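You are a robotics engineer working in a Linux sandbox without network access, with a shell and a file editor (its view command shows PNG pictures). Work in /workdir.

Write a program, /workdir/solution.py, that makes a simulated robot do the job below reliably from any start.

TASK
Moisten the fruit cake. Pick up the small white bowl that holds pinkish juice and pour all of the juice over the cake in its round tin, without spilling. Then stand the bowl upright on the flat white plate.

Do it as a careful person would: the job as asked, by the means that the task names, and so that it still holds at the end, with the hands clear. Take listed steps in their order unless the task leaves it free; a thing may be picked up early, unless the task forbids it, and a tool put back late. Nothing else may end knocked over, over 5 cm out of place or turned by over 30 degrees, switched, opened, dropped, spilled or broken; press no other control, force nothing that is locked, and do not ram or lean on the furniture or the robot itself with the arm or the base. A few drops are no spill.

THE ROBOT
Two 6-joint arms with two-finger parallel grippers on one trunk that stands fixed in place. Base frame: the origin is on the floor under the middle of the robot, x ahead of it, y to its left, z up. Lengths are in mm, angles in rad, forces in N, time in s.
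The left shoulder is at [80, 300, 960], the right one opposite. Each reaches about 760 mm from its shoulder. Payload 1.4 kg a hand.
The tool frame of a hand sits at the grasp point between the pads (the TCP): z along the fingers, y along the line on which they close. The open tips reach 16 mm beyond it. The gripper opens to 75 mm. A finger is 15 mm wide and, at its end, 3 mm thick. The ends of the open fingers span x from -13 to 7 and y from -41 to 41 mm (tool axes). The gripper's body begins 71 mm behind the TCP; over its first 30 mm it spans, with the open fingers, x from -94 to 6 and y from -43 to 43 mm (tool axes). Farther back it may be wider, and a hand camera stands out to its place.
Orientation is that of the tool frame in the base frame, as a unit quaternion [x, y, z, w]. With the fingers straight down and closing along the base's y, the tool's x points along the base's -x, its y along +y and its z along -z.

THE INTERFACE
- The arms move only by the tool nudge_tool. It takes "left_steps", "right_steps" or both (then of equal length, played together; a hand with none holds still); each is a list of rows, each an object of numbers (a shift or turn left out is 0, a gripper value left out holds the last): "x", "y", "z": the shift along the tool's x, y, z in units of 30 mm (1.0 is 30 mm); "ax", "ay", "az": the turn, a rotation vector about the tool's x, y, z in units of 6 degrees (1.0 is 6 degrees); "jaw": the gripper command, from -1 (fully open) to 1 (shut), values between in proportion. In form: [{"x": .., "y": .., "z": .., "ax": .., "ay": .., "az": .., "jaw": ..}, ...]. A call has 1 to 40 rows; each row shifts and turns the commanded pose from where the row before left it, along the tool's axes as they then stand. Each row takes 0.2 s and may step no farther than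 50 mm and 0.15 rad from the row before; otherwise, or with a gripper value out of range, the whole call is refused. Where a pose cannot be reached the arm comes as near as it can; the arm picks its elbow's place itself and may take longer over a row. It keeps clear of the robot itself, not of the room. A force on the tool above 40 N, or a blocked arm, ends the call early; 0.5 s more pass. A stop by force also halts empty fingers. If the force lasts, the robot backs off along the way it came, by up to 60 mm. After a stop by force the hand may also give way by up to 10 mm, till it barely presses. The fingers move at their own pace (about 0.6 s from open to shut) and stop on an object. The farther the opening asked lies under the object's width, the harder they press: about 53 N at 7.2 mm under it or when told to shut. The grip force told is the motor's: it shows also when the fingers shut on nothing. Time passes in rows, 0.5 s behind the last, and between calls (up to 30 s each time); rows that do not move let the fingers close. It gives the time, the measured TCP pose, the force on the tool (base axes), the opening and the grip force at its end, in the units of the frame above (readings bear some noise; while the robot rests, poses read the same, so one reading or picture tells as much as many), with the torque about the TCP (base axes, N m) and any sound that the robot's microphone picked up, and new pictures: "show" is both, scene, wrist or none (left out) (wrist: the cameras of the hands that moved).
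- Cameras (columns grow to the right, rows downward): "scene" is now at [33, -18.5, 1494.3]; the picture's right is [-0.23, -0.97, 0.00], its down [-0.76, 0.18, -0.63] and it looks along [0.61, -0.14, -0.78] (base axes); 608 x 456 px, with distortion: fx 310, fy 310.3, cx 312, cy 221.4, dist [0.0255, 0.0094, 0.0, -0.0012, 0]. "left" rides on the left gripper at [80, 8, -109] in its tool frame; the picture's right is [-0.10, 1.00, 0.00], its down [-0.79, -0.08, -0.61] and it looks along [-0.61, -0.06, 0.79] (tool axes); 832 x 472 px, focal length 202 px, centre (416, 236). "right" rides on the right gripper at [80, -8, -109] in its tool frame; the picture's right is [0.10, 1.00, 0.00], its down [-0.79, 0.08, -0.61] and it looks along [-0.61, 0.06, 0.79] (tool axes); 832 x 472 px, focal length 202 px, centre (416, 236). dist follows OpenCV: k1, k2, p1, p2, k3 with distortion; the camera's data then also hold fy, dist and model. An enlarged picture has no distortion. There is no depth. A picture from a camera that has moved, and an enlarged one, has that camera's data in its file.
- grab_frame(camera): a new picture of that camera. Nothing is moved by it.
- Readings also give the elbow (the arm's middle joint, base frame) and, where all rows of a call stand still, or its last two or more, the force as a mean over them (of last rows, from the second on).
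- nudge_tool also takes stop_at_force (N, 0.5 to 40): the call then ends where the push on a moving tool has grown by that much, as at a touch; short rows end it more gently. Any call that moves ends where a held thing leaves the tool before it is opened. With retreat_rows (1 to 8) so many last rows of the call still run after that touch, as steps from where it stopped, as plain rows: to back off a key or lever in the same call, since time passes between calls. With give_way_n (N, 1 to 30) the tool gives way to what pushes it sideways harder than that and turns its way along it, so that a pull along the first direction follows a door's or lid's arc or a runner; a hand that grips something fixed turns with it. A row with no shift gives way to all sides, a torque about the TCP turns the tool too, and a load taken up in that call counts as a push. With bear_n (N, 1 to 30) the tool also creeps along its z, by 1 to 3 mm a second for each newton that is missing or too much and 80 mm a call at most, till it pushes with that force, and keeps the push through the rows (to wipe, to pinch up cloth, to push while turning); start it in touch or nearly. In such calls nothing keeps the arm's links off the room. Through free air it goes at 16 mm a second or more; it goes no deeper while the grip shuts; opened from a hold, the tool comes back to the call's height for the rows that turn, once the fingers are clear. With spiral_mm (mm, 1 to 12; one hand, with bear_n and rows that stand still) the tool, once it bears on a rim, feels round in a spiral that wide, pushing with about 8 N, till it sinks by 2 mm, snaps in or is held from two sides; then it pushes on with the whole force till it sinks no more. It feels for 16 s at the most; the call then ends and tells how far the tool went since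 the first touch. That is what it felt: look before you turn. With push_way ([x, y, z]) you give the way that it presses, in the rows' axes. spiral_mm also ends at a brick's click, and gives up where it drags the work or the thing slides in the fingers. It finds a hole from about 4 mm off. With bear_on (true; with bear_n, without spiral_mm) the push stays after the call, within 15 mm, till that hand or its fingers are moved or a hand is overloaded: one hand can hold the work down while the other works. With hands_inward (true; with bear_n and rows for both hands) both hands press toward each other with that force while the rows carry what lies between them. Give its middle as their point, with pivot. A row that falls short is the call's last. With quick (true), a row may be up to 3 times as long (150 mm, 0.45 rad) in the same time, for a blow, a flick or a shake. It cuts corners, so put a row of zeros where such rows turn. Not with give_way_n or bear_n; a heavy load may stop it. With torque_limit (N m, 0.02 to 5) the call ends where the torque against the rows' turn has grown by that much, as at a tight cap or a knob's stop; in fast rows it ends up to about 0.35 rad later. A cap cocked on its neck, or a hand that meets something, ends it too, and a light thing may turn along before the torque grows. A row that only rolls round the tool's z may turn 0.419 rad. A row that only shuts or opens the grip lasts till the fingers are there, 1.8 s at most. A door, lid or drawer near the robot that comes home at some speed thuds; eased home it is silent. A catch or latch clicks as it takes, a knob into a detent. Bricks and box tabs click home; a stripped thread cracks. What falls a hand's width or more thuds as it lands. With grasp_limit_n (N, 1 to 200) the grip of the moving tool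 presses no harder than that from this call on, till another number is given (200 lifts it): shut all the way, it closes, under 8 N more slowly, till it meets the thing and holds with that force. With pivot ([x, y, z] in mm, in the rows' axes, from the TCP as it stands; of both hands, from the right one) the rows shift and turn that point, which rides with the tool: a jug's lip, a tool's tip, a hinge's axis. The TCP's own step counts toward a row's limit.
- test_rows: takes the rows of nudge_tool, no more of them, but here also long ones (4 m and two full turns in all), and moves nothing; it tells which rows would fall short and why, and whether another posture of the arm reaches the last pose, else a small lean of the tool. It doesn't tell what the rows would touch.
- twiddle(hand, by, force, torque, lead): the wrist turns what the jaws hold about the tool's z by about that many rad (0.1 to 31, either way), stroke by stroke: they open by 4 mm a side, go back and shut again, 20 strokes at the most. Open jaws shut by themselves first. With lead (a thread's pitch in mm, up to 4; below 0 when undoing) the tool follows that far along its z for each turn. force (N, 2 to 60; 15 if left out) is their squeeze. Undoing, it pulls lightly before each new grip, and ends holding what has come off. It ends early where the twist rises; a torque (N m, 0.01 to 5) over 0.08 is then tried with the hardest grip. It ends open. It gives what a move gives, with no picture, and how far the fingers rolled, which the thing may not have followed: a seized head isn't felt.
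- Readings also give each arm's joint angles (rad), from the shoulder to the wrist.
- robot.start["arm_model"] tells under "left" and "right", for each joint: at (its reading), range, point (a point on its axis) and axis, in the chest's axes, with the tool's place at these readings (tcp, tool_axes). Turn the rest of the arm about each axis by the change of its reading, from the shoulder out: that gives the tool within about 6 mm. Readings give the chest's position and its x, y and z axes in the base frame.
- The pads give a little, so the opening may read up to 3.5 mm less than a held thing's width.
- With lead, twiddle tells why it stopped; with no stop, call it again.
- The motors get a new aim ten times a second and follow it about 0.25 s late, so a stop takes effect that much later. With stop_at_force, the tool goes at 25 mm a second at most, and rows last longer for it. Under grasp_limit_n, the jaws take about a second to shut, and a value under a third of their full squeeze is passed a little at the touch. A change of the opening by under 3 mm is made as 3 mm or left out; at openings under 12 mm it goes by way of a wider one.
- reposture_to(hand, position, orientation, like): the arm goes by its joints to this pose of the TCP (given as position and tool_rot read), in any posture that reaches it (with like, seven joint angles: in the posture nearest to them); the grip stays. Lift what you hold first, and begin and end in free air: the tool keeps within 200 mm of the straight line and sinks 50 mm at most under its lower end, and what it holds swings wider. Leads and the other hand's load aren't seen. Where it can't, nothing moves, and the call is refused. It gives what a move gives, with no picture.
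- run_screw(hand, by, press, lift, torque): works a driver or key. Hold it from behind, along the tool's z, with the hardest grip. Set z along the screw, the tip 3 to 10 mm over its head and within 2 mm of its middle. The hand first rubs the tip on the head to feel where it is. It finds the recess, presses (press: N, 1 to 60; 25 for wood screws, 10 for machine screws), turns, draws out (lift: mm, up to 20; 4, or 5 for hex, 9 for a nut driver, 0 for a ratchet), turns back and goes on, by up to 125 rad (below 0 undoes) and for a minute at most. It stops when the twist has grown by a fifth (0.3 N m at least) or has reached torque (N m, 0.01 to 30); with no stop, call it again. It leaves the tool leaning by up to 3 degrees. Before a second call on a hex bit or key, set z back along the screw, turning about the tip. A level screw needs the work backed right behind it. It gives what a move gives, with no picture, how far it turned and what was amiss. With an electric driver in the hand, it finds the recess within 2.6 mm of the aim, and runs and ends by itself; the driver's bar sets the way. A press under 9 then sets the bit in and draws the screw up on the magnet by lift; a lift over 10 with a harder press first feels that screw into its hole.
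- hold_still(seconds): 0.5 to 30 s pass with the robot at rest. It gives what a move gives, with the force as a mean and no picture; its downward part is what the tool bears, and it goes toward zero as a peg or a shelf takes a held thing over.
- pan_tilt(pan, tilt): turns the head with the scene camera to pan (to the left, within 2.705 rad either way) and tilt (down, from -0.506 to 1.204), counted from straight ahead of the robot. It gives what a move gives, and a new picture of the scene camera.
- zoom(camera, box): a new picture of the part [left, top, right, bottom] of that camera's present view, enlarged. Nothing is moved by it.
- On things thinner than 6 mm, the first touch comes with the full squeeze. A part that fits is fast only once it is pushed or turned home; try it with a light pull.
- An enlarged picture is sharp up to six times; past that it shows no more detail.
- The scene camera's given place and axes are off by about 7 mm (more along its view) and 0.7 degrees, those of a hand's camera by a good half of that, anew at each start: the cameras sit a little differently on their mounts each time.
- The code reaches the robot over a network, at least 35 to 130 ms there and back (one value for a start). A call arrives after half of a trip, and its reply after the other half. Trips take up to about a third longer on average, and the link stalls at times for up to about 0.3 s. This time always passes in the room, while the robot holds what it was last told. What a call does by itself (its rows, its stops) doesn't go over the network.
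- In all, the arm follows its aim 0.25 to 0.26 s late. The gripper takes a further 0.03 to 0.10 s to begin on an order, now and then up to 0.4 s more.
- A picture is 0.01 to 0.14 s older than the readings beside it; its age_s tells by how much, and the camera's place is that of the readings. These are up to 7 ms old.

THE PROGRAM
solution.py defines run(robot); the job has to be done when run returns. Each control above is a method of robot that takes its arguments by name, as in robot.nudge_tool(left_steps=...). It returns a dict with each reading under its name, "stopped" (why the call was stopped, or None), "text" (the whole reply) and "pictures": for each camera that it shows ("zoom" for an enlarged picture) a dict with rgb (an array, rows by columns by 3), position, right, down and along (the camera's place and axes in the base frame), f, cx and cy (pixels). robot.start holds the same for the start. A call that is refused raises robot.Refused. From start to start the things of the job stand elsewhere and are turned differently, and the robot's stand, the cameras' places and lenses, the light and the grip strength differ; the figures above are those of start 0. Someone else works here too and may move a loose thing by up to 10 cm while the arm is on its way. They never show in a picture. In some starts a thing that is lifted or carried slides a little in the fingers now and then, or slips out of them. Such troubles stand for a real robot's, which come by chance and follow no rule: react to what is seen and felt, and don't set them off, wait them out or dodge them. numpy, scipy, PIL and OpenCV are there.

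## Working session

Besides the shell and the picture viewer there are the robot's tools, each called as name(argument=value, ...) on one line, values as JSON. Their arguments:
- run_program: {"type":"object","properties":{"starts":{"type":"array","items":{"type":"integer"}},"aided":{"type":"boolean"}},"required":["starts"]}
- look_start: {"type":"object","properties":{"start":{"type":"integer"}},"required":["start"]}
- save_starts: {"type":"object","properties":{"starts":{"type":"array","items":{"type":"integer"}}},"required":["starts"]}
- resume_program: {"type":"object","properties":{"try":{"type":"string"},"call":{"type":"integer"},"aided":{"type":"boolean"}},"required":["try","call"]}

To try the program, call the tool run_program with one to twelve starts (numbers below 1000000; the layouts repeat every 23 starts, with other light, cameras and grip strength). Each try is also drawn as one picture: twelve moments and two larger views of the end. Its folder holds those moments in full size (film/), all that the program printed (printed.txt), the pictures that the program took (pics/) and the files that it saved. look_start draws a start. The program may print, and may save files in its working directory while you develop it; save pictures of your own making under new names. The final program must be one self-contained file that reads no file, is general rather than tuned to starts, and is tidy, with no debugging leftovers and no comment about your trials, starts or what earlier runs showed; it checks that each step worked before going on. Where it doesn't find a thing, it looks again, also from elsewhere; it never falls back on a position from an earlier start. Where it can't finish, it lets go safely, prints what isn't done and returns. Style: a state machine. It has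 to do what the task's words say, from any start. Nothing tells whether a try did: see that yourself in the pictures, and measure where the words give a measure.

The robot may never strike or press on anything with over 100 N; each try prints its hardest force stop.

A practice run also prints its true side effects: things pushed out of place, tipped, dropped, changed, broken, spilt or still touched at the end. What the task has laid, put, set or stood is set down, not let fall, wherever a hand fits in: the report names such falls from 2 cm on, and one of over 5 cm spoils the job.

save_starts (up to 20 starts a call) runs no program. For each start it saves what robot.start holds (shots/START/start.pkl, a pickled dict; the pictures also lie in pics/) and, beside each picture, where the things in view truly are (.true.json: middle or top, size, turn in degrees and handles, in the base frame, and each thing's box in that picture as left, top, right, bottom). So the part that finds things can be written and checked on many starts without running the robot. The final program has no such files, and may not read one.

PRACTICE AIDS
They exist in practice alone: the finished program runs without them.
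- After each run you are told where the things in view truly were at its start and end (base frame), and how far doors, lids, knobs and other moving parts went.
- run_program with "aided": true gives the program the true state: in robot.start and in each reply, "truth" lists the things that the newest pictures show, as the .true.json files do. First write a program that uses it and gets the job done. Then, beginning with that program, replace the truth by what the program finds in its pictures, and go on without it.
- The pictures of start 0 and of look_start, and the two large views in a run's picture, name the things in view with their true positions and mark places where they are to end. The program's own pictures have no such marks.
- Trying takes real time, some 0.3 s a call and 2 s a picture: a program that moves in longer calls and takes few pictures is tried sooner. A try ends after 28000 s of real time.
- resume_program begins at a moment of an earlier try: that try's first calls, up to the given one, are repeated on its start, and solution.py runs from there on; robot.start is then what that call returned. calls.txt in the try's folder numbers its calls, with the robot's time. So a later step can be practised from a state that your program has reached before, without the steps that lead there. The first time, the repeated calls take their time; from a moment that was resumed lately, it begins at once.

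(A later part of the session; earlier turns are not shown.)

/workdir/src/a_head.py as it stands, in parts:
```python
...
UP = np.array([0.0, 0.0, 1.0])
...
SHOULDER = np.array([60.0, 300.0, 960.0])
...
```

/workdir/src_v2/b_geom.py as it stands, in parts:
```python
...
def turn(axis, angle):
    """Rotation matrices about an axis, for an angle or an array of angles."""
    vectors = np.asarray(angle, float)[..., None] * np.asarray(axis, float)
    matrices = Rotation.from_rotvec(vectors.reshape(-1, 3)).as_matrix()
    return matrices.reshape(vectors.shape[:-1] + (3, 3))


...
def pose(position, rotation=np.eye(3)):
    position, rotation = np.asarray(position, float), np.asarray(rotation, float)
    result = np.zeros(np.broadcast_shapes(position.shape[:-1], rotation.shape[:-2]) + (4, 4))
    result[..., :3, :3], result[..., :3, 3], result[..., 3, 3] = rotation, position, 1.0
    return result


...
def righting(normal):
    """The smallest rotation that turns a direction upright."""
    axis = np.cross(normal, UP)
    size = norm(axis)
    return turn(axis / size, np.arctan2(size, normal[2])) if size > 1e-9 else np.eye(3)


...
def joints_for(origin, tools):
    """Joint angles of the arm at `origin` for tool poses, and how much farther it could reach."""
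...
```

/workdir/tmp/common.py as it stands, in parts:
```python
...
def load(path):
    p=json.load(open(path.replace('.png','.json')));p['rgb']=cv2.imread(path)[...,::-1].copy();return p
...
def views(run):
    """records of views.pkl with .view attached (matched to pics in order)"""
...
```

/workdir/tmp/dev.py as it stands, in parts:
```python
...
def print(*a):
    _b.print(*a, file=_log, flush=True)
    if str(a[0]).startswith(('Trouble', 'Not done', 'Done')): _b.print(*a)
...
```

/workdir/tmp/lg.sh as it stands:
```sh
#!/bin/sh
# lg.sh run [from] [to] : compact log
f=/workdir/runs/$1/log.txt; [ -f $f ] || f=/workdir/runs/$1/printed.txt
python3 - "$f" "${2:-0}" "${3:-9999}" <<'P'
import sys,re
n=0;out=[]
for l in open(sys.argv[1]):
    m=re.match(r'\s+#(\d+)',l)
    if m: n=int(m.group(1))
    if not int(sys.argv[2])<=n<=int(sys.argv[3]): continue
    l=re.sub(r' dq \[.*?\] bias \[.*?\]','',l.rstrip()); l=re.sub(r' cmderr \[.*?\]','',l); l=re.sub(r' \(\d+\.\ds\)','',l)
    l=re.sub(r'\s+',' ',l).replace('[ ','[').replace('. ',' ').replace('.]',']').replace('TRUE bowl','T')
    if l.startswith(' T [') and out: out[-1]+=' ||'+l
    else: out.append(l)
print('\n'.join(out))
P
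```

```bash
cd /workdir; sh tmp/lg.sh 019_start60 8 50 | cut -c1-200; echo; sh tmp/lg.sh 019_start43 30 80 | cut -c1-200
```

```text
 #8 zoom {'camera': 'scene', 'box': [256, 139, 335, 199]} t=None
 seek_ring: R52 [758.2 54.4 942.6] off [12.2 -0.4 -10.5] tilt [0.2 -0.8] sup 1.00
 juice_share: 0.263 wall 1.00
== approach
 best_plan: left finger 1 lean 57 skew 14 yaw 200 pours False cost 10.06
 #9 l 20r t=25.7 at [592.7 94.4 1046 ] spare 20 w 50.0 F 4
 #10 l 1r t=26.4 at [592.7 94.4 1045.8] spare 20 w 50.0 F 1
 seek_ring: R52 [734.7 52.9 901.3] off [-17.3 -1 -46.2] tilt [7.8 -1.9] sup 1.00
 offsets [0.1 -4.5 7.6 -9 0.3 1.3] middle [761.7 46.4 947.5]
 best_plan: left finger 1 lean 63 skew 14 yaw 205 pours False cost 13.34
== aim
 #11 l 11r t=31.1 at [687.9 49 1029.2] spare 10 w 50.0 F 2
 #12 l 4r t=32.4 at [689.7 48 1020.4] spare 10 w 50.0 F 2
 #13 l 1r t=33.2 at [689.6 48 1020.3] spare 11 w 50.0 F 1
 seek_ring: R52 [772.7 44.7 955.1] off [10.9 -1.6 7.6] tilt [1.3 -0.2] sup 1.00
 offsets [0.1 -4 8.6 -10.6 -1 2.4] middle [773.9 38.5 947.5]
 best_plan: None
 best_plan: left finger 1 lean 63 skew 40 yaw 175 pours False cost 17.30
== take
 #14 l 15r t=37.5 at [723.1 45.2 943.7] spare 5 w 61.0 F 2 || T [748 36 925] tilt 0
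 #15 l 2r t=38.5 at [724.1 45.2 936 ] spare 4 w 61.0 F 6
 #16 l 2r t=39.4 at [722.7 44.4 929.1] spare 3 w 61.0 F 6 || T [746 38 927] tilt 7
 #17 l 4r t=40.8 at [724.5 42.4 958.4] spare 5 w 61.0 F 3 || T [747 38 926] tilt 5
 #18 l 7r t=42.8 at [719.3 43.1 942.8] spare 5 w 61.0 F 2 || T [748 37 925] tilt 1
 #19 l 6r t=48.7 at [721.4 40.8 944.5] spare 3 w 5.2 F 9 || T [742 54 932] tilt 30
 #20 l 6r t=50.4 at [721.8 42.2 946.1] spare 4 w 4.1 F 1 || T [743 54 932] tilt 29
== lift
 #21 l 9r t=52.8 at [708.8 46.2 978 ] spare 14 w 4.1 F 3 || T [731 58 932] tilt 28 | est [756.9 60.6 968.4] tilt 26
 TRUE MOVED side plate [507 229 910] -> [505 230 910]
 #22 l 8r t=55.0 at [690 51.7 952.7] spare 11 w 4.1 F 3 || T [719 60 931] tilt 24 | est [735.8 67.2 936 ] tilt 20
 #23 l 9r t=57.3 at [696.4 51.8 956.5] spare 12 w 4.1 F 12 || T [725 59 937] tilt 25 | est [742.7 67.6 941.3] tilt 22
 #24 l 7r t=59.3 at [700.6 47.6 964.4] spare 12 w 4.1 F 2 || T [731 56 946] tilt 27 | est [747.6 62.8 950.9] tilt 23
 #25 l 4r t=60.6 at [702.4 47.5 968.5] spare 12 w 4.1 F 3 || T [734 54 951] tilt 28 | est [749.7 62.3 955.9] tilt 24
 #26 l 9r t=63.0 at [669.7 50.1 1044.6] spare 17 w 4.1 F 6 || T [706 55 1031] tilt 29 | est [717.4 64.5 1033.1] tilt 25
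== carry_to_counter
== set_down
 #27 l 14r t=66.3 at [523.8 -10.2 1050.3] spare 17 w 4.1 F 3 || T [555 0 1032] tilt 5 | est [568.5 9.3 1034.8] tilt 1
 #28 l 8r t=68.5 at [528.2 -16.3 1001.9] spare 36 w 4.1 F 4 || T [564 -9 986] tilt 6 | est [573 3.1 986.7] tilt 2
 #29 l 4r t=69.9 at [527.4 -13.7 995.6] spare 37 w 4.1 F 8 || T [563 -5 980] tilt 5 | est [571.9 6.4 980.2] tilt 1
 #30 l 2r t=70.8 at [526.8 -12.5 990.7] spare 37 w 4.1 F 2 || T [562 -4 974] tilt 4 | est [571 7.9 975.1] tilt 0
 #31 l 7r t=72.8 at [526 -12.1 962.6] spare 49 w 4.1 F 1 || T [563 -4 947] tilt 4 | est [570.2 8.5 947.2] tilt 0
 #32 l 4r t=74.1 at [526.1 -12.1 955.3] spare 52 w 4.1 F 1 || T [563 -4 939] tilt 4 | est [570.3 8.5 939.8] tilt 0
 #33 l 2r t=75.1 at [526.1 -12 950.2] spare 54 w 4.1 F 2 || T [564 -5 934] tilt 4 | est [570.3 8.6 934.8] tilt 0
 #34 l 2r t=76.1 at [526.1 -12.1 947.3] spare 55 w 4.1 F 1 || T [564 -5 931] tilt 4 | est [570.2 8.5 931.8] tilt 0
 #35 l 2r t=77.0 at [526.6 -12.1 943.3] spare 57 w 4.1 F 2 || T [564 -5 927] tilt 4 | est [570.8 8.5 927.9] tilt 0
 #36 l 2r t=78.0 at [528 -13.5 942.2] spare 57 w 4.1 F 1 || T [566 -6 926] tilt 5 | est [572.2 7.1 927 ] tilt 1
 #37 l 2r t=78.9 at [529.3 -14.3 941.8] spare 58 w 4.1 F 2 || T [568 -7 927] tilt 6 | est [573.8 6.3 926.9] tilt 1
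 #38 l 2r t=79.9 at [531 -14.1 941.5] spare 59 w 4.1 F 5 || T [569 -8 927] tilt 6 | est [575.5 6.6 927.1] tilt 2
== let_go
 #39 l 6r t=81.9 at [531.8 -15.8 940.7] spare 61 w 44.1 F 2 || T [572 -10 925] tilt 0
 #40 l 12r t=84.8 at [521.3 -6.5 1006.6] spare 48 w 44.1 F 4
== survey
 #41 l 7r t=86.8 at [502.4 8.5 1050.2] spare 40 w 44.1 F 8
 #42 l 20r t=91.3 at [270.1 565 1157.6] spare 183 w 75.1 F 1
 #43 pan_tilt {'pan': 0.0, 'tilt': 0.85} t=92.4
 seek_ring: R118 [629.6 -250.2 959.3] off [-2.4 -2.2 -15.7] tilt [0.1 -0.7] sup 1.00
 find_plate: [530.9 230.1 920 ]
 #44 zoom {'camera': 'scene', 'box': [258, 177, 351, 247]} t=None
 seek_ring: R52 [605.9 -10.1 940.6] off [31.1 -16.9 -9.4] tilt [-0.1 -0.8] sup 1.00
 juice_share: 0.318 wall 1.00
== approach
 best_plan: right finger -1 lean 57 skew 0 yaw 140 pours True cost 1.58
 #45 r 21r t=101.4 at [483.7 11.9 1042.7] spare 43 w 43.9 F 4
 #46 r 1r t=102.2 at [483.6 11.9 1042.7] spare 43 w 43.9 F 5
 seek_ring: R52 [573.2 -9.9 950.1] off [-4 -15.1 2.6] tilt [-0.6 2.6] sup 1.00
 offsets [0.1 -0.4 2.3 -1.1 1 2.4] middle [569.7 -2.4 947.5]
 best_plan: right finger -1 lean 54 skew 0 yaw 145 pours True cost 0.75
== aim
 #47 r 14r t=107.3 at [503.1 2.7 1023.4] spare 110 w 43.9 F 3
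 #48 r 4r t=108.7 at [503.5 1.7 1015.8] spare 114 w 43.9 F 2
 #49 r 1r t=109.4 at [503.5 1.6 1015.6] spare 114 w 43.9 F 3
 seek_ring: R52 [569.3 -5.3 946 ] off [-0.4 -2.9 -1.5] tilt [0.2 0.1] sup 1.00
 offsets [0.1 -0.5 2.2 -1.1 0.6 2.5] middle [569.7 -6.4 947.5]
 best_plan: right finger -1 lean 54 skew 0 yaw 145 pours True cost 0.67
== take
 #50 r 12r t=113.5 at [529.4 19.1 931.8] spare 119 w 43.9 F 3

 #30 pan_tilt {'pan': 0.0, 'tilt': 0.85} t=86.1 || T [456 -219 1045] tilt 5 | est [461.3 -212.1 1038.9] tilt 1
 best_showing: [416.4 -166.7 1073.9] tilt 15
 #31 l 18r t=90.4 at [390.5 -210.1 1086.7] spare 23 w 4.8 F 9 || T [416 -177 1075] tilt 18 | est [420.6 -169.6 1067.3] tilt 17
 #32 l 6r t=92.3 at [392.3 -211.6 1073.1] spare 21 w 4.8 F 9 || T [416 -178 1062] tilt 17 | est [421.8 -170.3 1054.6] tilt 15
 #33 zoom {'camera': 'scene', 'box': [328, 179, 439, 262]} t=None || T [416 -178 1062] tilt 17 | est [421.8 -170.3 1054.6] tilt 15
 seek_ring: R52 [421.4 -171.2 1073.5] off [5 -3.8 -3.2] tilt [-16.3 2.7] sup 0.84
 juice_share: 0.000 wall 0.85
== carry_to_plate
 #34 l 23r t=98.5 at [401.6 196 1054.2] spare 218 w 4.8 F 6 || T [429 230 1054] tilt 6 | est [430 237.7 1034.6] tilt 0
 #35 l 1r t=99.4 at [401.7 196.1 1054.2] spare 218 w 4.8 F 3 || T [429 230 1054] tilt 6 | est [430.1 237.8 1034.6] tilt 0
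 seek_ring: R98 [489.2 212.7 905.1] off [-6.1 -2.2 -14.9] tilt [0.1 0.1] sup 0.71
 #36 l 7r t=102.2 at [362.1 208.6 1098 ] spare 193 w 4.8 F 3 || T [387 245 1098] tilt 5 | est [390.3 250.2 1078.2] tilt 1
 #37 l 1r t=103.1 at [362.2 208.6 1098.1] spare 192 w 4.8 F 4 || T [387 245 1098] tilt 5 | est [390.4 250.2 1078.3] tilt 1
 seek_ring: R98 [487.8 214.7 909.5] off [-7.5 -0.2 -10.5] tilt [0.7 -0.4] sup 0.93
== set_down
 #38 l 8r t=106.2 at [454.3 174.6 1047.2] spare 184 w 4.4 F 4 || T [488 206 1043] tilt 8 | est [482.2 216.4 1027.2] tilt 2
 #39 l 4r t=107.6 at [458.1 173.1 1053.2] spare 182 w 4.4 F 4 || T [493 205 1050] tilt 9 | est [487.2 215.2 1032.2] tilt 0
 #40 l 7r t=109.7 at [460.7 172.1 1009.6] spare 216 w 4.4 F 2 || T [498 203 1007] tilt 10 | est [490.3 214 989 ] tilt 1
 #41 l 4r t=111.1 at [458.7 172.3 1003 ] spare 221 w 4.4 F 1 || T [496 203 1000] tilt 10 | est [488.2 214.3 982.4] tilt 1
 #42 l 1r t=111.9 at [458.6 172.2 1002.9] spare 221 w 4.4 F 1 || T [496 203 1000] tilt 10 | est [488.1 214.2 982.2] tilt 1
 still_there: False R98 off [-3.6 0.1 -11.4] flat [-18.4 4.7 0 ] sup 0.78
Trouble in set_down: the plate is not under the bowl
== recover
== lift
 #43 l 8r t=114.5 at [459.6 172 1023.2] spare 203 w 4.4 F 3 || T [496 204 1020] tilt 9 | est [488.8 214.1 1002.4] tilt 0
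 #44 l 4r t=116.0 at [458.6 172.5 1030.3] spare 201 w 4.4 F 6 || T [495 204 1027] tilt 10 | est [488.1 214.4 1009.7] tilt 0
 #45 l 4r t=117.4 at [458.9 171.9 1051.8] spare 186 w 4.4 F 3 || T [494 204 1049] tilt 10 | est [488.5 213.8 1031.2] tilt 1
== carry_to_plate
 #46 l 7r t=119.4 at [394.4 193 1062.7] spare 220 w 4.4 F 3 || T [429 226 1063] tilt 11 | est [424.8 234.6 1042.4] tilt 2
 #47 l 4r t=120.9 at [391.8 195.7 1057.9] spare 220 w 4.4 F 2 || T [425 227 1057] tilt 10 | est [421.3 237.5 1037 ] tilt 0
 #48 l 1r t=121.7 at [391.8 195.7 1057.9] spare 220 w 4.4 F 1 || T [425 227 1057] tilt 10 | est [421.3 237.5 1037 ] tilt 0
 seek_ring: R98 [490.6 211.7 903.2] off [2.8 -3 -16.8] tilt [-0.2 0.1] sup 0.74
 #49 l 7r t=125.0 at [352.2 208.2 1098.6] spare 195 w 4.4 F 6 || T [382 242 1097] tilt 9 | est [381.2 250.3 1077.5] tilt 1
 #50 l 1r t=125.8 at [352 207.9 1098.8] spare 195 w 4.4 F 5 || T [382 242 1098] tilt 9 | est [381.1 249.9 1077.6] tilt 1
 seek_ring: R98 [490.5 212.6 907.4] off [2.7 -2.1 -12.6] tilt [-0.1 -0.6] sup 0.88
== set_down
 #51 l 9r t=129.3 at [455.3 172.6 1051 ] spare 182 w 4.4 F 3 || T [489 204 1047] tilt 8 | est [483.9 214.8 1029.7] tilt 1
 #52 l 4r t=130.7 at [459.8 172.1 1054.3] spare 181 w 4.4 F 2 || T [494 203 1051] tilt 9 | est [489 213.9 1033 ] tilt 0
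 #53 l 7r t=132.8 at [463.2 171.2 1007.9] spare 214 w 4.4 F 2 || T [500 202 1004] tilt 10 | est [492.6 212.9 986.7] tilt 1
 #54 l 4r t=134.2 at [462.6 171.2 1002.5] spare 216 w 4.4 F 1 || T [500 203 998] tilt 9 | est [491.9 213.1 981.5] tilt 0
 #55 l 7r t=136.3 at [461 170.9 971.9] spare 237 w 4.4 F 1 || T [500 203 967] tilt 9 | est [490.4 212.8 951 ] tilt 0
 #56 l 6r t=138.1 at [461.3 170.7 963.6] spare 241 w 4.4 F 1 || T [501 202 959] tilt 9 | est [490.6 212.6 942.6] tilt 0
 #57 l 4r t=139.6 at [462.1 170.4 960.2] spare 243 w 4.4 F 3 || T [502 202 955] tilt 9 | est [491.5 212.3 939.2] tilt 0
 #58 l 4r t=141.1 at [461.8 170.8 956 ] spare 245 w 4.4 F 2 || T [501 202 951] tilt 9 | est [491.2 212.7 935 ] tilt 0
 #59 l 4r t=142.5 at [462.6 170.2 951.7] spare 247 w 4.4 F 3 || T [502 201 946] tilt 9 | est [491.9 212.1 930.8] tilt 0
 #60 l 4r t=143.9 at [461.7 170.9 947.8] spare 250 w 4.4 F 1 || T [502 202 942] tilt 9 | est [491 212.8 926.8] tilt 0
 #61 l 4r t=145.3 at [462 170.5 943.5] spare 252 w 4.4 F 2 || T [502 201 938] tilt 9 | est [491.4 212.5 922.7] tilt 0
 #62 l 4r t=146.8 at [462.1 170.4 939.8] spare 254 w 4.4 F 1 || T [503 201 934] tilt 9 | est [491.5 212.3 918.9] tilt 0
 #63 l 4r t=148.2 at [464.7 169.4 939.8] spare 255 w 4.4 F 2 || T [506 200 934] tilt 10 | est [494.4 211.2 919.1] tilt 1
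 #64 l 4r t=149.7 at [465.7 169.3 939.5] spare 257 w 4.4 F 2 || T [507 200 934] tilt 11 | est [495.6 211.1 919 ] tilt 2
 #65 l 4r t=151.1 at [468 168.6 939.5] spare 258 w 4.4 F 3 || T [509 199 935] tilt 12 | est [498.3 210.3 919.3] tilt 3
== let_go
 #66 l 6r t=153.1 at [468.1 168.4 939 ] spare 259 w 44.2 F 2 || T [515 198 931] tilt 0
 #67 l 14r t=156.5 at [453.5 174.2 1009.6] spare 236 w 44.2 F 3
== survey
 #68 l 8r t=158.7 at [429.8 181.5 1052.3] spare 218 w 44.2 F 3
 #69 l 15r t=162.3 at [263.8 564.3 1146.8] spare 191 w 75.1 F 1
 #70 pan_tilt {'pan': 0.0, 'tilt': 0.85} t=163.5
 seek_ring: R118 [523.8 -192.9 955.1] off [-0.2 -4.9 -19.9] tilt [-0.4 -0.5] sup 1.00
 find_plate: [496.5 215 920 ]
 #71 zoom {'camera': 'scene', 'box': [201, 197, 288, 262]} t=None
 seek_ring: R52 [533.2 205 942.9] off [36 -5.5 0.6] tilt [0.7 -0.6] sup 1.00
 juice_share: 0.000 wall 1.00
Done: the juice is on the cake and the bowl stands on the plate.
```

```bash
cd /workdir; ls runs/019_start60/pics | grep png | tr '\n' ' '; python3 - <<'E'
import cv2,glob,numpy as np
ims=[]
for r in ('019_start60','019_start37','019_start83'):
    L=sorted(glob.glob(f'/workdir/runs/{r}/pics/*_scene.png'))
    row=[]
    for p in (L[1],L[-1]):
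        im=cv2.imread(p)[120:270,200:420]; row.append(cv2.resize((255*(im/255.)**.7).astype(np.uint8),None,fx=3,fy=3,interpolation=cv2.INTER_CUBIC))
    Z=sorted(glob.glob(f'/workdir/runs/{r}/pics/*zoom*.png')); row.append(cv2.resize(cv2.imread(Z[0]),(600,450)))
    ims.append(np.hstack(row))
cv2.imwrite('/workdir/tmp/o.png',np.vstack(ims))
E
```

```text
000_left.png 000_right.png 000_scene.png 004_left.png 008_right.png 009_scene.png 010_zoom.png 013_left.png 017_left.png 057_scene.png 058_zoom.png 061_right.png 065_right.png 081_right.png 089_scene.png 092_zoom.png 095_right.png 099_right.png 112_scene.png 113_zoom.png 
```

View /workdir/tmp/o.png

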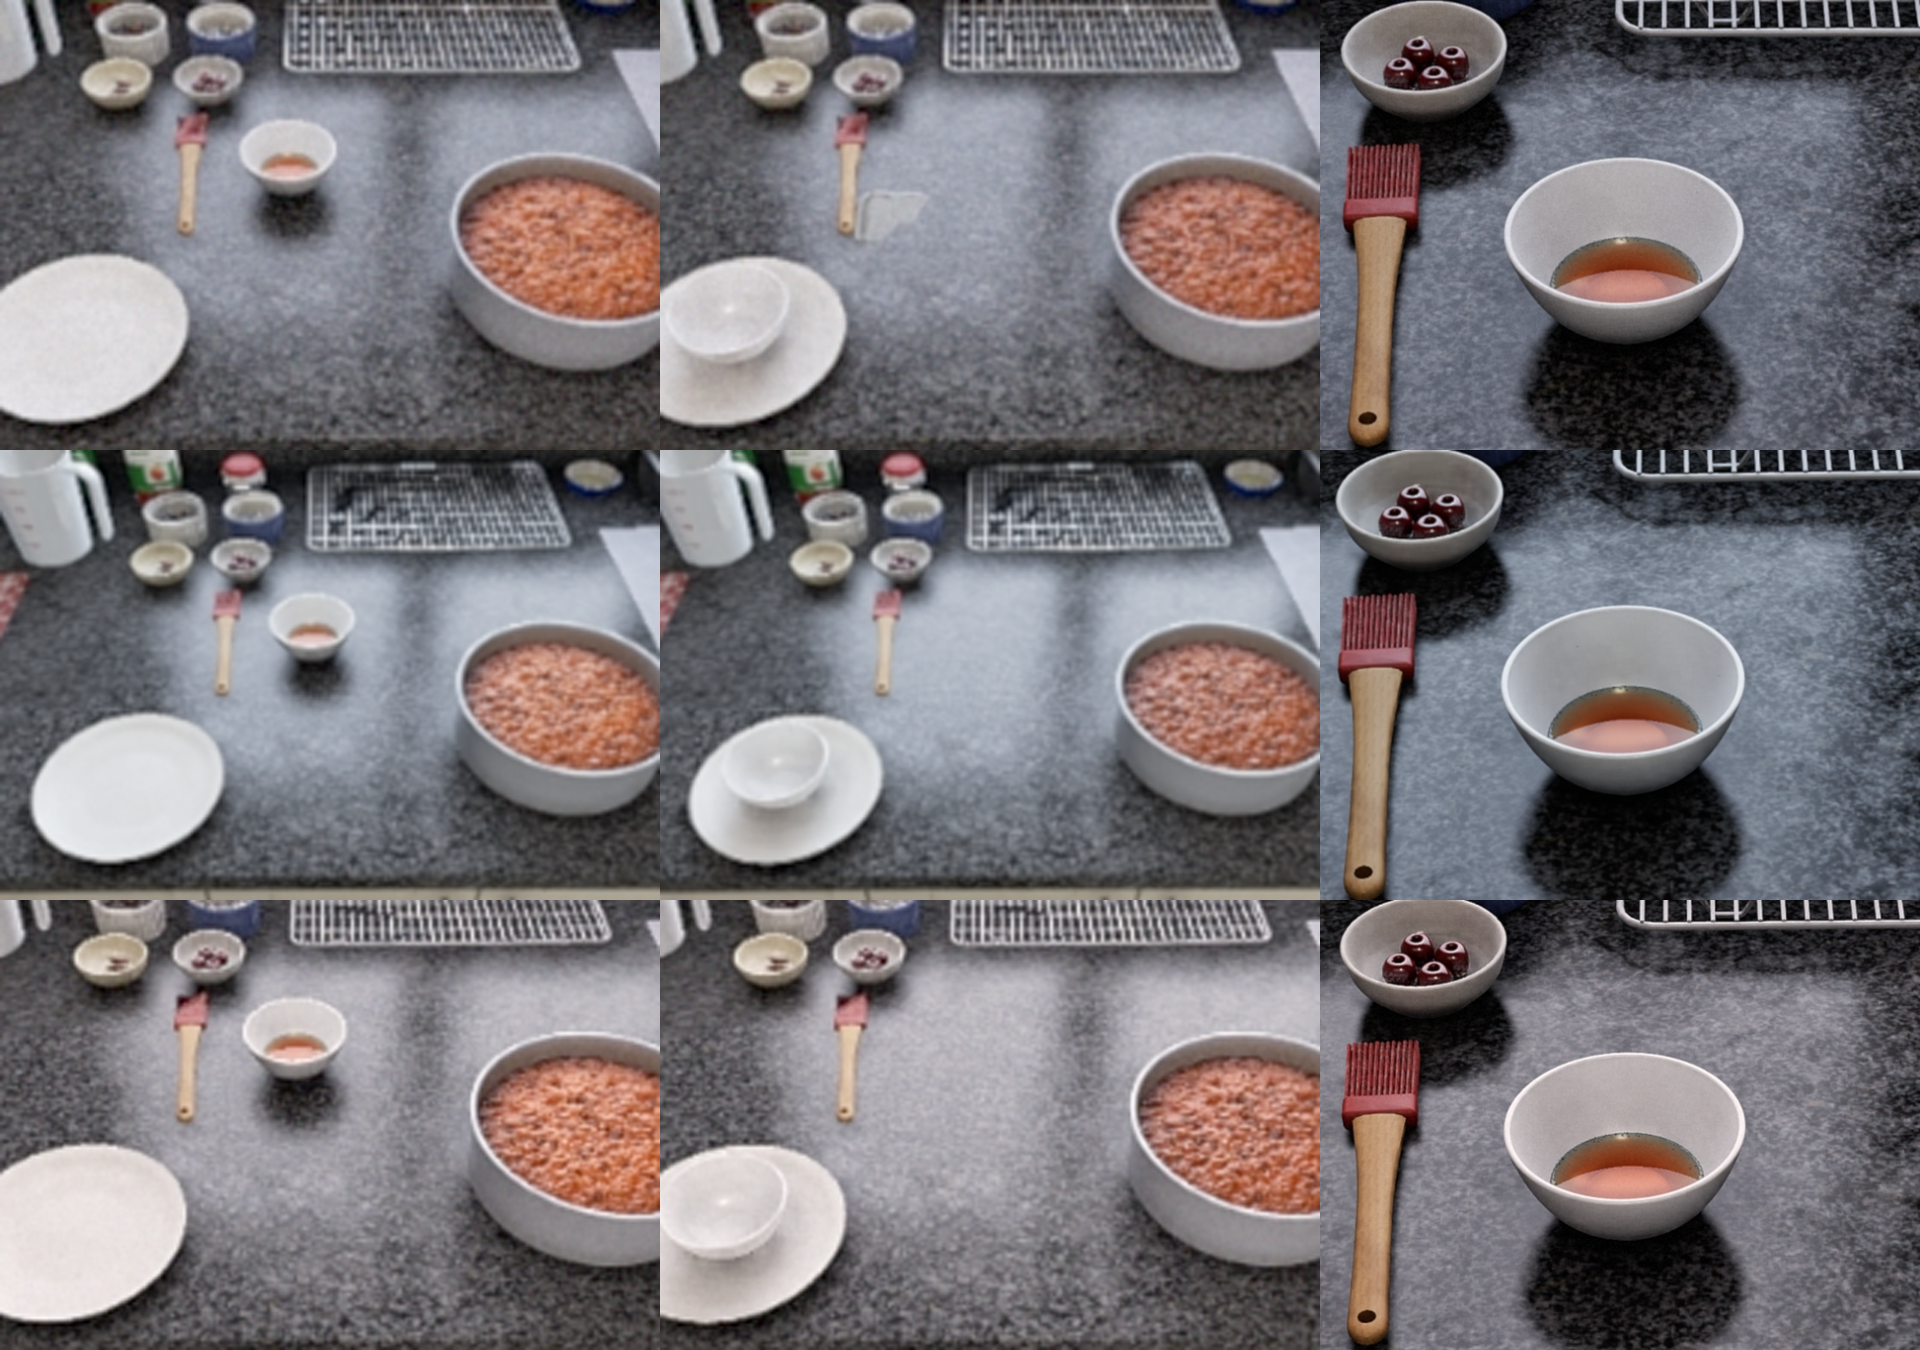

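```bash
cd /workdir; grep -E '^\s+#(9|1[0-9]|2[0-8]) ' runs/019_start60/log.txt | sed 's/  */ /g' | cut -c1-220; python3 - <<'E'
exec(open('/workdir/tmp/common.py').read())
raw=pickle.load(open('/workdir/runs/019_start60/raw.pkl','rb'))
for r in raw:
    if 9<=r['n']<=28 and 'left_position' in r:
        T=pose(r['left_position'],Rotation.from_quat(r['left_tool_rot']).as_matrix())
        print(r['n'],np.array(r['left_position']),np.degrees(r['left_joint angles']),'IK',np.degrees(joints_for(SHOULDER,T)[0]),'elbow',r['left_elbow'],r['left_ft_force'])
E
```

```text
 #9 l 20r t=25.7 at [ 592.7 94.4 1046. ] cmderr [-0.6 2.8 5.2] dq [ 0.3 -0.8 0.4 -0.1 -0.2 -0.3] bias [0. 0. 0. 0. 0. 0.] spare 20 w 50.0 F 4 
 #10 l 1r t=26.4 at [ 592.7 94.4 1045.8] cmderr [-0.6 2.8 5. ] dq [ 0.3 -0.8 0.5 -0.2 -0.2 -0.3] bias [0. 0. 0. 0. 0. 0.] spare 20 w 50.0 F 1 
 #11 l 11r t=31.1 at [ 687.9 49. 1029.2] cmderr [-1.8 0.4 9.1] dq [-0.1 -0.8 -0.2 0.7 0.4 0.1] bias [0. 0. 0. 0. 0. 0.] spare 10 w 50.0 F 2 
 #12 l 4r t=32.4 at [ 689.7 48. 1020.4] cmderr [-1.3 -0.4 7.5] dq [-0.2 -0.7 -0.1 0.3 0.4 0.2] bias [ 0.1 0.7 0.2 -0.5 -0.3 -0.1] spare 10 w 50.0 F 2 
 #13 l 1r t=33.2 at [ 689.6 48. 1020.3] cmderr [-1.4 -0.4 7.5] dq [-0.2 -0.8 0. 0.3 0.4 0.2] bias [ 0.1 0.7 0.2 -0.5 -0.3 -0.1] spare 11 w 50.0 F 1 
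 #14 l 15r t=37.5 at [723.1 45.2 943.7] cmderr [ 1.8 0.8 12. ] dq [ 0.1 -1. 0.2 -0.4 -0.2 0.2] bias [ 0.1 0.7 0.2 -0.5 -0.3 -0.1] spare 5 w 61.0 F 2 
 #15 l 2r t=38.5 at [724.1 45.2 936. ] cmderr [4. 1.7 7.8] dq [ 0.3 0.3 -1.5 0.1 -0.3 0.2] bias [-0.1 0.9 0.1 0.1 0.1 -0.1] spare 4 w 61.0 F 6 
 #16 l 2r t=39.4 at [722.7 44.4 929.1] cmderr [ 3.4 2.2 -1.7] dq [ 0.3 1.5 -2.4 0.8 -0.1 0.2] bias [-0.3 -0.1 1.3 -0. 0.3 -0.2] spare 3 w 61.0 F 6 
 #17 l 4r t=40.8 at [724.5 42.4 958.4] cmderr [ 7.1 0.3 18.7] dq [ 0.2 -1.4 1. -2.9 -0.2 0.7] bias [-0.3 -1.7 3.2 -1.1 0.2 -0.2] spare 5 w 61.0 F 3 
 #18 l 7r t=42.8 at [719.3 43.1 942.8] cmderr [ 5.6 -0.8 18.5] dq [ 0.1 -1.6 1. -2.3 0.1 0.3] bias [-0.2 -0.4 2.4 0.8 0.2 -0.6] spare 5 w 61.0 F 2 
 #19 l 6r t=48.7 at [721.4 40.8 944.5] cmderr [ 6.8 -2.8 20. ] dq [ 0. -0.1 -2.1 -0.8 -0.3 0.3] bias [-0.2 -0.4 2.4 0.8 0.2 -0.6] spare 3 w 5.2 F 9 
 #20 l 6r t=50.4 at [721.8 42.2 946.1] cmderr [ 7.9 -1.7 21.6] dq [ 0.1 -1. -0.3 -2.3 -0.1 0.2] bias [-0.2 -0.4 2.4 0.8 0.2 -0.6] spare 4 w 4.1 F 1 
 #21 l 9r t=52.8 at [708.8 46.2 978. ] cmderr [15.6 -2.8 16.6] dq [ 0.2 0. 0.3 -5.8 -0.3 1.2] bias [-0.2 -0.4 2.4 0.8 0.2 -0.6] spare 14 w 4.1 F 3 
 #22 l 8r t=55.0 at [690. 51.7 952.7] cmderr [-1.2 1.8 -6. ] dq [ 0.2 0.8 -0.8 1.2 -0.3 0.4] bias [-0.2 -0.1 0.3 4.8 0.3 -1.1] spare 11 w 4.1 F 3 
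 #23 l 9r t=57.3 at [696.4 51.8 956.5] cmderr [ -6.2 4.9 -20.3] dq [ 0.2 1.1 -0.1 2.7 0.1 -0.5] bias [-0.2 -0.6 0.7 -0. 0.3 -0.6] spare 12 w 4.1 F 12 
 #24 l 7r t=59.3 at [700.6 47.6 964.4] cmderr [ -7.4 3.6 -28.4] dq [ 0.1 1.5 0.3 2.7 0.3 -0.9] bias [-0.2 -1. 0.2 -2.1 -0.1 0.3] spare 12 w 4.1 F 2 
 #25 l 4r t=60.6 at [702.4 47.5 968.5] cmderr [ -7.4 2.8 -33.8] dq [ 0.1 1.5 1.2 2. 0.1 -1. ] bias [-0.1 -1.4 -0.2 -2.6 -0.2 0.8] spare 12 w 4.1 F 3 
 #26 l 9r t=63.0 at [ 669.7 50.1 1044.6] cmderr [ -1.8 1.6 -28.6] dq [ 0.2 1.4 1.3 0.8 -0.2 -0.5] bias [-0.1 -1.4 -0.2 -2.6 -0.2 0.8] spare 17 w 4.1 F 6 
 #27 l 14r t=66.3 at [ 523.8 -10.2 1050.3] cmderr [ -2.5 1.8 -18.8] dq [ 0.3 1.5 0.3 1.4 -1. -0.2] bias [-0.1 -1.4 -0.2 -2.6 -0.2 0.8] spare 17 w 4.1 F 3 
 #28 l 8r t=68.5 at [ 528.2 -16.3 1001.9] cmderr [-5.6 2.8 -8.7] dq [ 0.2 0.8 -0.7 2.5 -0.9 -0.3] bias [-0.1 -1.4 -0.2 -2.6 -0.2 0.8] spare 36 w 4.1 F 4 
9 [ 595.5   93.2 1056.1] [ 22.8  38.9   0.   45.6  49.6  86.1 -39.4] IK [-22.7  38.9  45.5  49.7  -4.   39.5] elbow [230.9, 228.1, 1165.0] [2.2, 0.9, 2.6]
10 [ 595.5   93.2 1055.9] [ 22.8  38.9   0.   45.6  49.6  86.1 -39.4] IK [-22.7  38.9  45.6  49.6  -4.   39.5] elbow [230.9, 228.1, 1165.0] [-0.7, 0.5, -0.5]
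11 [ 681.4   47.9 1006.1] [ 19.7  55.5   0.   36.3  29.5  72.1 -33.8] IK [-19.7  55.4  36.5  29.4 -17.9  33.9] elbow [283.9, 220.0, 1110.1] [1.4, -0.4, 2.0]
12 [683.2  46.9 997.2] [ 19.6  56.3   0.   36.7  28.8  71.7 -33.9] IK [-19.6  56.2  36.8  28.6 -18.3  33.8] elbow [285.9, 219.0, 1107.1] [-1.7, -0.5, 0.5]
13 [683.1  46.9 997.2] [ 19.6  56.3   0.   36.7  28.8  71.7 -33.9] IK [-19.6  56.1  36.9  28.5 -18.3  33.8] elbow [285.9, 219.0, 1107.1] [-0.6, 0.8, 0.1]
14 [714.1  48.3 925.9] [ 17.8  69.    0.   28.6  24.4  67.5 -35.4] IK [-17.8  68.7  29.2  23.9 -22.4  35.4] elbow [314.1, 219.1, 1055.0] [0.8, -0.4, 1.9]
15 [714.3  48.6 918.2] [ 17.8  70.2   0.   27.4  25.1  67.8 -35.3] IK [-17.8  70.2  27.5  25.  -22.2  35.4] elbow [315.8, 217.9, 1048.9] [5.4, -2.0, 2.3]
16 [712.3  48.  911.5] [ 18.   71.1   0.   26.2  26.5  68.2 -35.4] IK [-18.   71.   26.6  26.1 -21.8  35.3] elbow [317.1, 217.1, 1045.1] [-5.7, 2.9, 0.3]
17 [716.5  45.3 940.1] [ 18.1  67.3   0.   30.3  22.2  68.1 -35.8] IK [-18.1  67.4  30.   22.4 -22.   35.8] elbow [311.0, 217.9, 1061.9] [-3.0, 1.5, -0.3]
18 [710.3  46.3 925.2] [ 18.2  68.2   0.   29.6  24.8  68.3 -35.2] IK [-18.2  68.1  30.   24.4 -21.7  35.1] elbow [312.0, 217.0, 1058.1] [-1.7, 1.4, 0.8]
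19 [711.5  44.3 926.7] [ 18.2  69.5   0.   27.   25.9  67.9 -35. ] IK [-18.2  69.5  26.9  26.  -22.1  35.1] elbow [314.0, 215.9, 1051.9] [7.8, -3.3, 3.5]
20 [712.6  45.4 928.3] [ 18.2  68.6   0.   28.8  24.5  68.3 -35. ] IK [-18.2  68.6  28.7  24.5 -21.8  35. ] elbow [312.1, 217.0, 1055.9] [0.4, 0.2, 1.4]
21 [704.1  48.  960.8] [ 18.2  59.8   0.   40.6  18.6  68.1 -35.6] IK [-18.2  59.9  40.5  18.7 -22.   35.6] elbow [296.0, 221.9, 1093.0] [0.9, -0.4, -2.4]
22 [681.2  54.9 937.9] [ 18.2  60.9   0.   37.3  29.8  68.1 -34.3] IK [-18.2  60.9  37.3  29.8 -21.8  34.4] elbow [298.0, 221.9, 1088.0] [3.3, -0.7, 0.8]
23 [688.8  54.6 941. ] [ 18.1  60.8   0.   38.2  26.6  68.5 -34. ] IK [-18.1  60.7  38.5  26.3 -21.5  34. ] elbow [297.9, 221.9, 1089.1] [-11.0, 2.9, -3.4]
24 [693.7  50.2 948.3] [ 18.3  60.7   0.   38.5  24.3  68.3 -34.3] IK [-18.3  60.7  38.4  24.3 -21.7  34.3] elbow [297.9, 221.9, 1089.1] [0.5, 0.4, -1.9]
25 [696.   49.9 952.1] [ 18.2  60.5   0.   38.7  23.2  68.1 -34.8] IK [-18.2  60.4  38.9  23.1 -22.   34.8] elbow [297.0, 221.9, 1089.9] [1.5, 0.2, -2.8]
26 [ 664.2   52.3 1029.8] [ 19.   49.1   0.   43.   28.9  68.5 -34.8] IK [-19.   49.1  43.   28.9 -21.5  34.9] elbow [268.0, 228.0, 1132.8] [5.3, -1.7, -1.9]
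27 [ 512.7   -1.5 1044. ] [ 36.2  39.4   0.   43.2  59.2  89.5 -35.1] IK [-36.2  39.5  43.   59.3  -0.5  35. ] elbow [211.0, 189.0, 1164.0] [2.5, -1.2, -1.5]
28 [520.8 -10.3 996.7] [ 36.5  38.1   0.   56.7  46.3  89.7 -34.8] IK [-36.5  38.2  56.6  46.4  -0.3  34.8] elbow [207.0, 190.9, 1168.1] [3.2, -1.7, 0.4]
```

```bash
cd /workdir; cat > tmp/t15.py <<'E'
exec(open('/workdir/tmp/common.py').read())
import re
for run in sys.argv[1:]:
    vs,pics=views(run);raw={r['n']:r for r in pickle.load(open(f'runs/{run}/raw.pkl','rb'))}
    print(run)
    tb=None
    for n in sorted(raw):
        r=raw[n]
        for t in r.get('truth',[]):
            if t['name']=='small bowl': tb=np.array(t['centre'],float);tt=t.get('tilt')
            if t['name']=='side plate': tp=np.array(t['centre'],float)
        for v in vs:
            if v['n']==n and v['kind']=='ring' and v['camera'] in('left','right'):
                h=v['camera'];o=SHOULDER*[1,1 if h=='left' else -1,1]
                R=pose(r[h+'_position'],Rotation.from_quat(r[h+'_tool_rot']).as_matrix())
                mount=[m['found'] for m in vs if m['kind']=='mount' and m['camera']==h][0]; mount=np.zeros(3) if mount is None else mount
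                T=v['correction']@R@inv(pose(mount))
                ring=inv(T)@pose(v['middle'],righting(v['normal']).T)
                true=np.r_[tb[:2],947.5] if v['radius']<60 else np.r_[tp[:2],920]
                n_=(R@ring)[:3,2];Rt=righting(n_)@R[:3,:3];Tt=pose(true-Rt@ring[:3,3],Rt)
                q=joints_for(o,R)[0];qt=joints_for(o,Tt)[0]
                sw=turn(UP,-q[0])
                print(f"  {n} {h[0]} R{v['radius']:.0f} q {np.degrees(q)} dq {np.degrees(qt-q)} dp {sw@(Tt[:3,3]-R[:3,3])} drot {sw@np.degrees(Rotation.from_matrix(righting(n_)).as_rotvec())}")
E
python3 tmp/t15.py 019_start37 019_start60 019_start83 019_start43 017_start20 015_start15 015_start2 014_start12 013_start9 014_start19 014_start4
```

```text
019_start37
  10 l R52 q [-25.7  43.6  37.8  52.6   1.4  33.9] dq [ -2.1  -8.6  15.2 -12.3   2.3  -0.5] dp [ -3.1 -14.7  13.2] drot [ 1.  -5.6  0. ]
  12 l R52 q [-19.9  56.1  35.5  29.5 -17.   33.6] dq [ -1.7 -12.6  24.7 -18.6   2.2   0.5] dp [-15.2 -13.2  14. ] drot [ 1.4 -6.7  0. ]
  45 r R52 q [ 41.3  23.6  69.4  42.5 -12.7 -21.7] dq [-1.6 -2.4  4.8 -2.1  3.2  0.9] dp [-9.  -4.5 -9.1] drot [2.9 0.1 0. ]
  48 r R52 q [ 37.   17.6  93.1  10.8   0.7 -33.2] dq [-1.2 -1.3  3.5 -1.8  2.5  1.8] dp [ -8.3  -2.5 -10.1] drot [2.8 0.4 0. ]
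  72 r R98 q [ 49.1  23.4  76.7  23.1  18.4 -46.4] dq [-1.8 -0.9  2.8 -0.2  3.   1.3] dp [ -9.1  -7.7 -11.9] drot [2.7 2.1 0. ]
019_start60
  10 l R52 q [-22.7  38.9  45.6  49.6  -4.   39.5] dq [ -2.   -8.5  14.8 -12.8   2.4  -0.2] dp [ -4.  -12.8  13.9] drot [ 1.3 -6.4  0. ]
  13 l R52 q [-19.6  56.1  36.9  28.5 -18.3  33.8] dq [ -1.8 -13.4  26.6 -20.6   2.3   0.6] dp [-17.2 -13.2  13.6] drot [ 1.5 -7.6  0. ]
  46 r R52 q [ 42.2  29.6  60.8  45.7 -13.4 -21. ] dq [-1.2 -2.1  4.9 -2.4  2.5  0.8] dp [ -6.7  -3.1 -10.5] drot [2.4 0.2 0. ]
  49 r R52 q [ 35.9  18.5  91.3  11.4   1.1 -32.4] dq [-0.8 -0.8  2.6 -1.2  2.   1.7] dp [-6.2 -0.6 -9.8] drot [2.5 0.7 0. ]
  72 r R98 q [ 49.8  24.8  75.2  23.   15.3 -41.9] dq [-1.1 -0.2  1.7  0.2  2.2  1.4] dp [ -6.2  -3.6 -12.1] drot [2.4 2.1 0. ]
019_start83
  10 l R52 q [-24.1  48.   29.6  56.4   0.3  34.9] dq [ -1.9 -13.7  24.9 -17.7   2.2  -0.3] dp [ -9.5 -12.7  13.5] drot [ 1.1 -6.5  0. ]
  13 l R52 q [-20.3  54.1  39.7  26.6 -12.   31.3] dq [ -1.6 -12.   23.5 -18.4   2.    0.3] dp [-16.  -12.8  15. ] drot [ 1. -7.  0.]
  43 r R52 q [ 42.   27.7  63.6  44.5 -13.2 -21. ] dq [-1.3 -1.5  4.  -2.1  3.   1. ] dp [ -5.2  -3.  -10.9] drot [2.9 0.2 0. ]
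  46 r R52 q [ 37.6  16.7  93.8  11.2   0.2 -32.5] dq [-0.9 -0.5  2.2 -1.1  2.3  1.9] dp [ -5.2  -0.7 -10.1] drot [2.8 0.7 0. ]
  69 r R98 q [ 50.   25.1  76.   22.7  14.8 -42. ] dq [-1.2  0.1  1.5  0.3  2.5  1.5] dp [ -5.8  -3.8 -12.8] drot [2.7 2.2 0. ]
019_start43
  10 l R52 q [-26.3  41.   41.6  51.4  -3.7  39.8] dq [-1.3 -1.9  4.9 -4.8  2.6  0.8] dp [ 3.7 -5.6 -1.3] drot [ 2.3 -1.8  0. ]
  13 l R52 q [-21.6  52.4  39.1  31.6 -20.9  37.7] dq [-1.1 -3.4  7.7 -6.4  2.4  1.7] dp [ 0.3 -5.2  0.2] drot [ 2.6 -2.7  0. ]
  35 l R98 q [-21.9 -22.3 123.2  19.2   3.3  25.5] dq [-2.4 -1.4  0.5 -0.4  3.6  1.4] dp [-3.3 -3.8  6.9] drot [ 3.  -1.2  0. ]
  37 l R98 q [-22.6 -29.7 116.1  34.9   3.7  25.4] dq [-3.4 -1.6  2.4 -2.8  4.4  0.7] dp [-0.3 -5.6  0.6] drot [ 2.8 -1.9  0. ]
  48 l R98 q [-22.8 -24.6 123.9  20.8   3.7  26.3] dq [-2.4 -1.3 -0.2  0.5  3.5  1.3] dp [-3.8 -3.4  8.9] drot [ 2.9 -0.9  0. ]
  50 l R98 q [-24.1 -31.7 116.9  36.2   4.8  25.7] dq [-2.5 -1.   0.7 -1.   3.3  0.7] dp [-1.  -3.3  4.3] drot [ 2.2 -1.3  0. ]
017_start20
  10 l R52 q [-27.1  37.8  47.7  48.6  -3.6  39.3] dq [-1.4 -2.2  5.4 -5.4  2.6  0.8] dp [ 3.2 -6.1 -0.4] drot [ 2.3 -2.3  0. ]
  13 l R52 q [-21.5  53.4  37.5  32.8 -20.8  37.6] dq [-1.1 -4.5 10.3 -8.6  2.2  1.5] dp [ 0.1 -5.2  0. ] drot [ 2.3 -3.4  0. ]
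  36 l R98 q [-19.9 -22.4 123.4  20.2  -1.4  25.9] dq [ -0.4 -25.   25.3  -6.6   1.4   1.8] dp [-77.4   3.3 -44.6] drot [ 2.2 -6.3  0. ]
  38 l R98 q [-19.7 -30.5 117.   35.4  -1.1  25.7] dq [-2.7 -1.7  2.  -2.6  3.5  0.6] dp [-0.2 -4.1  2.6] drot [ 2.3 -2.3  0. ]
  40 l R98 q [-19.7 -34.5 105.9  50.5  -1.1  25.7] dq [-4.9 -1.3  0.9 -1.4  5.7 -0.1] dp [-1.2 -6.5  5.5] drot [ 2.7 -2.   0. ]
015_start15
  10 l R52 q [-30.   39.3  45.   50.6   8.6  26.3] dq [ 1.1  1.2 -0.7  1.8 -2.1 -0.5] dp [ -2.7   4.9 -12.2] drot [-1.9  2.2  0. ]
  40 r R52 q [ 43.7  32.1  56.3  47.1 -11.1 -23.6] dq [  0.8  -7.1  11.7 -10.2   0.4   1.6] dp [-5.   9.3  9.2] drot [ 1.5 -5.9  0. ]
  82 l R52 q [-15.   21.6  73.   39.4  -7.3 -25.2] dq [ 1.4  1.2 -0.2  1.1 -3.  -1. ] dp [-1.6  3.7 -9.6] drot [-2.8  2.2  0. ]
  94 l R98 q [  7.3 -12.3 112.6  26.4  -2.8 -26.4] dq [ 0.7  1.3 -0.3  1.  -2.3 -1.8] dp [-0.6 -2.9 -7.9] drot [-2.8  2.2  0. ]
  96 l R98 q [  7.4 -19.2 107.   39.6  -2.8 -26.2] dq [ 0.5  0.9  0.4  0.6 -2.1 -1.9] dp [-0.7 -4.6 -8.4] drot [-2.8  2.   0. ]
  98 l R98 q [  8.7 -22.9  96.   54.1  -3.6 -25.5] dq [ 0.2  0.1  1.7 -0.3 -1.9 -2.1] dp [-0.9 -5.7 -9.7] drot [-2.8  1.7  0. ]
015_start2
  10 l R52 q [-32.   38.   46.5  52.3  16.5  17.5] dq [-0.  -2.9  5.5 -3.9  0.  -0. ] dp [-2.7 -0.3 -0.3] drot [-0.  -1.3  0. ]
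  37 l R98 q [-16.9 -28.5 123.8  30.8  -4.7  34.2] dq [-0.4 -2.4  2.6 -2.3  0.2 -0.3] dp [-3.1 -1.6  0.3] drot [-0.1 -2.1  0. ]
014_start12
  10 r R52 q [ 40.6  37.6  49.2  49.6  -9.1 -25.9] dq [ 1.5 -5.7 10.  -8.1 -2.1  0. ] dp [-4.3  8.6  6.6] drot [-1.4 -3.7  0. ]
  38 r R98 q [ 54.6   9.5  98.5  15.5   0.5 -28.9] dq [ 2.6 -2.6  3.9 -4.7 -3.   0. ] dp [-3.3 13.5  7.6] drot [-1.5 -3.4  0. ]Traceback (most recent call last):
  File "/workdir/tmp/t15.py", line 4, in <module>
    vs,pics=views(run);raw={r['n']:r for r in pickle.load(open(f'runs/{run}/raw.pkl','rb'))}
                                                          ~~~~^^^^^^^^^^^^^^^^^^^^^^^^^^^^
FileNotFoundError: [Errno 2] No such file or directory: 'runs/013_start9/raw.pkl'
```

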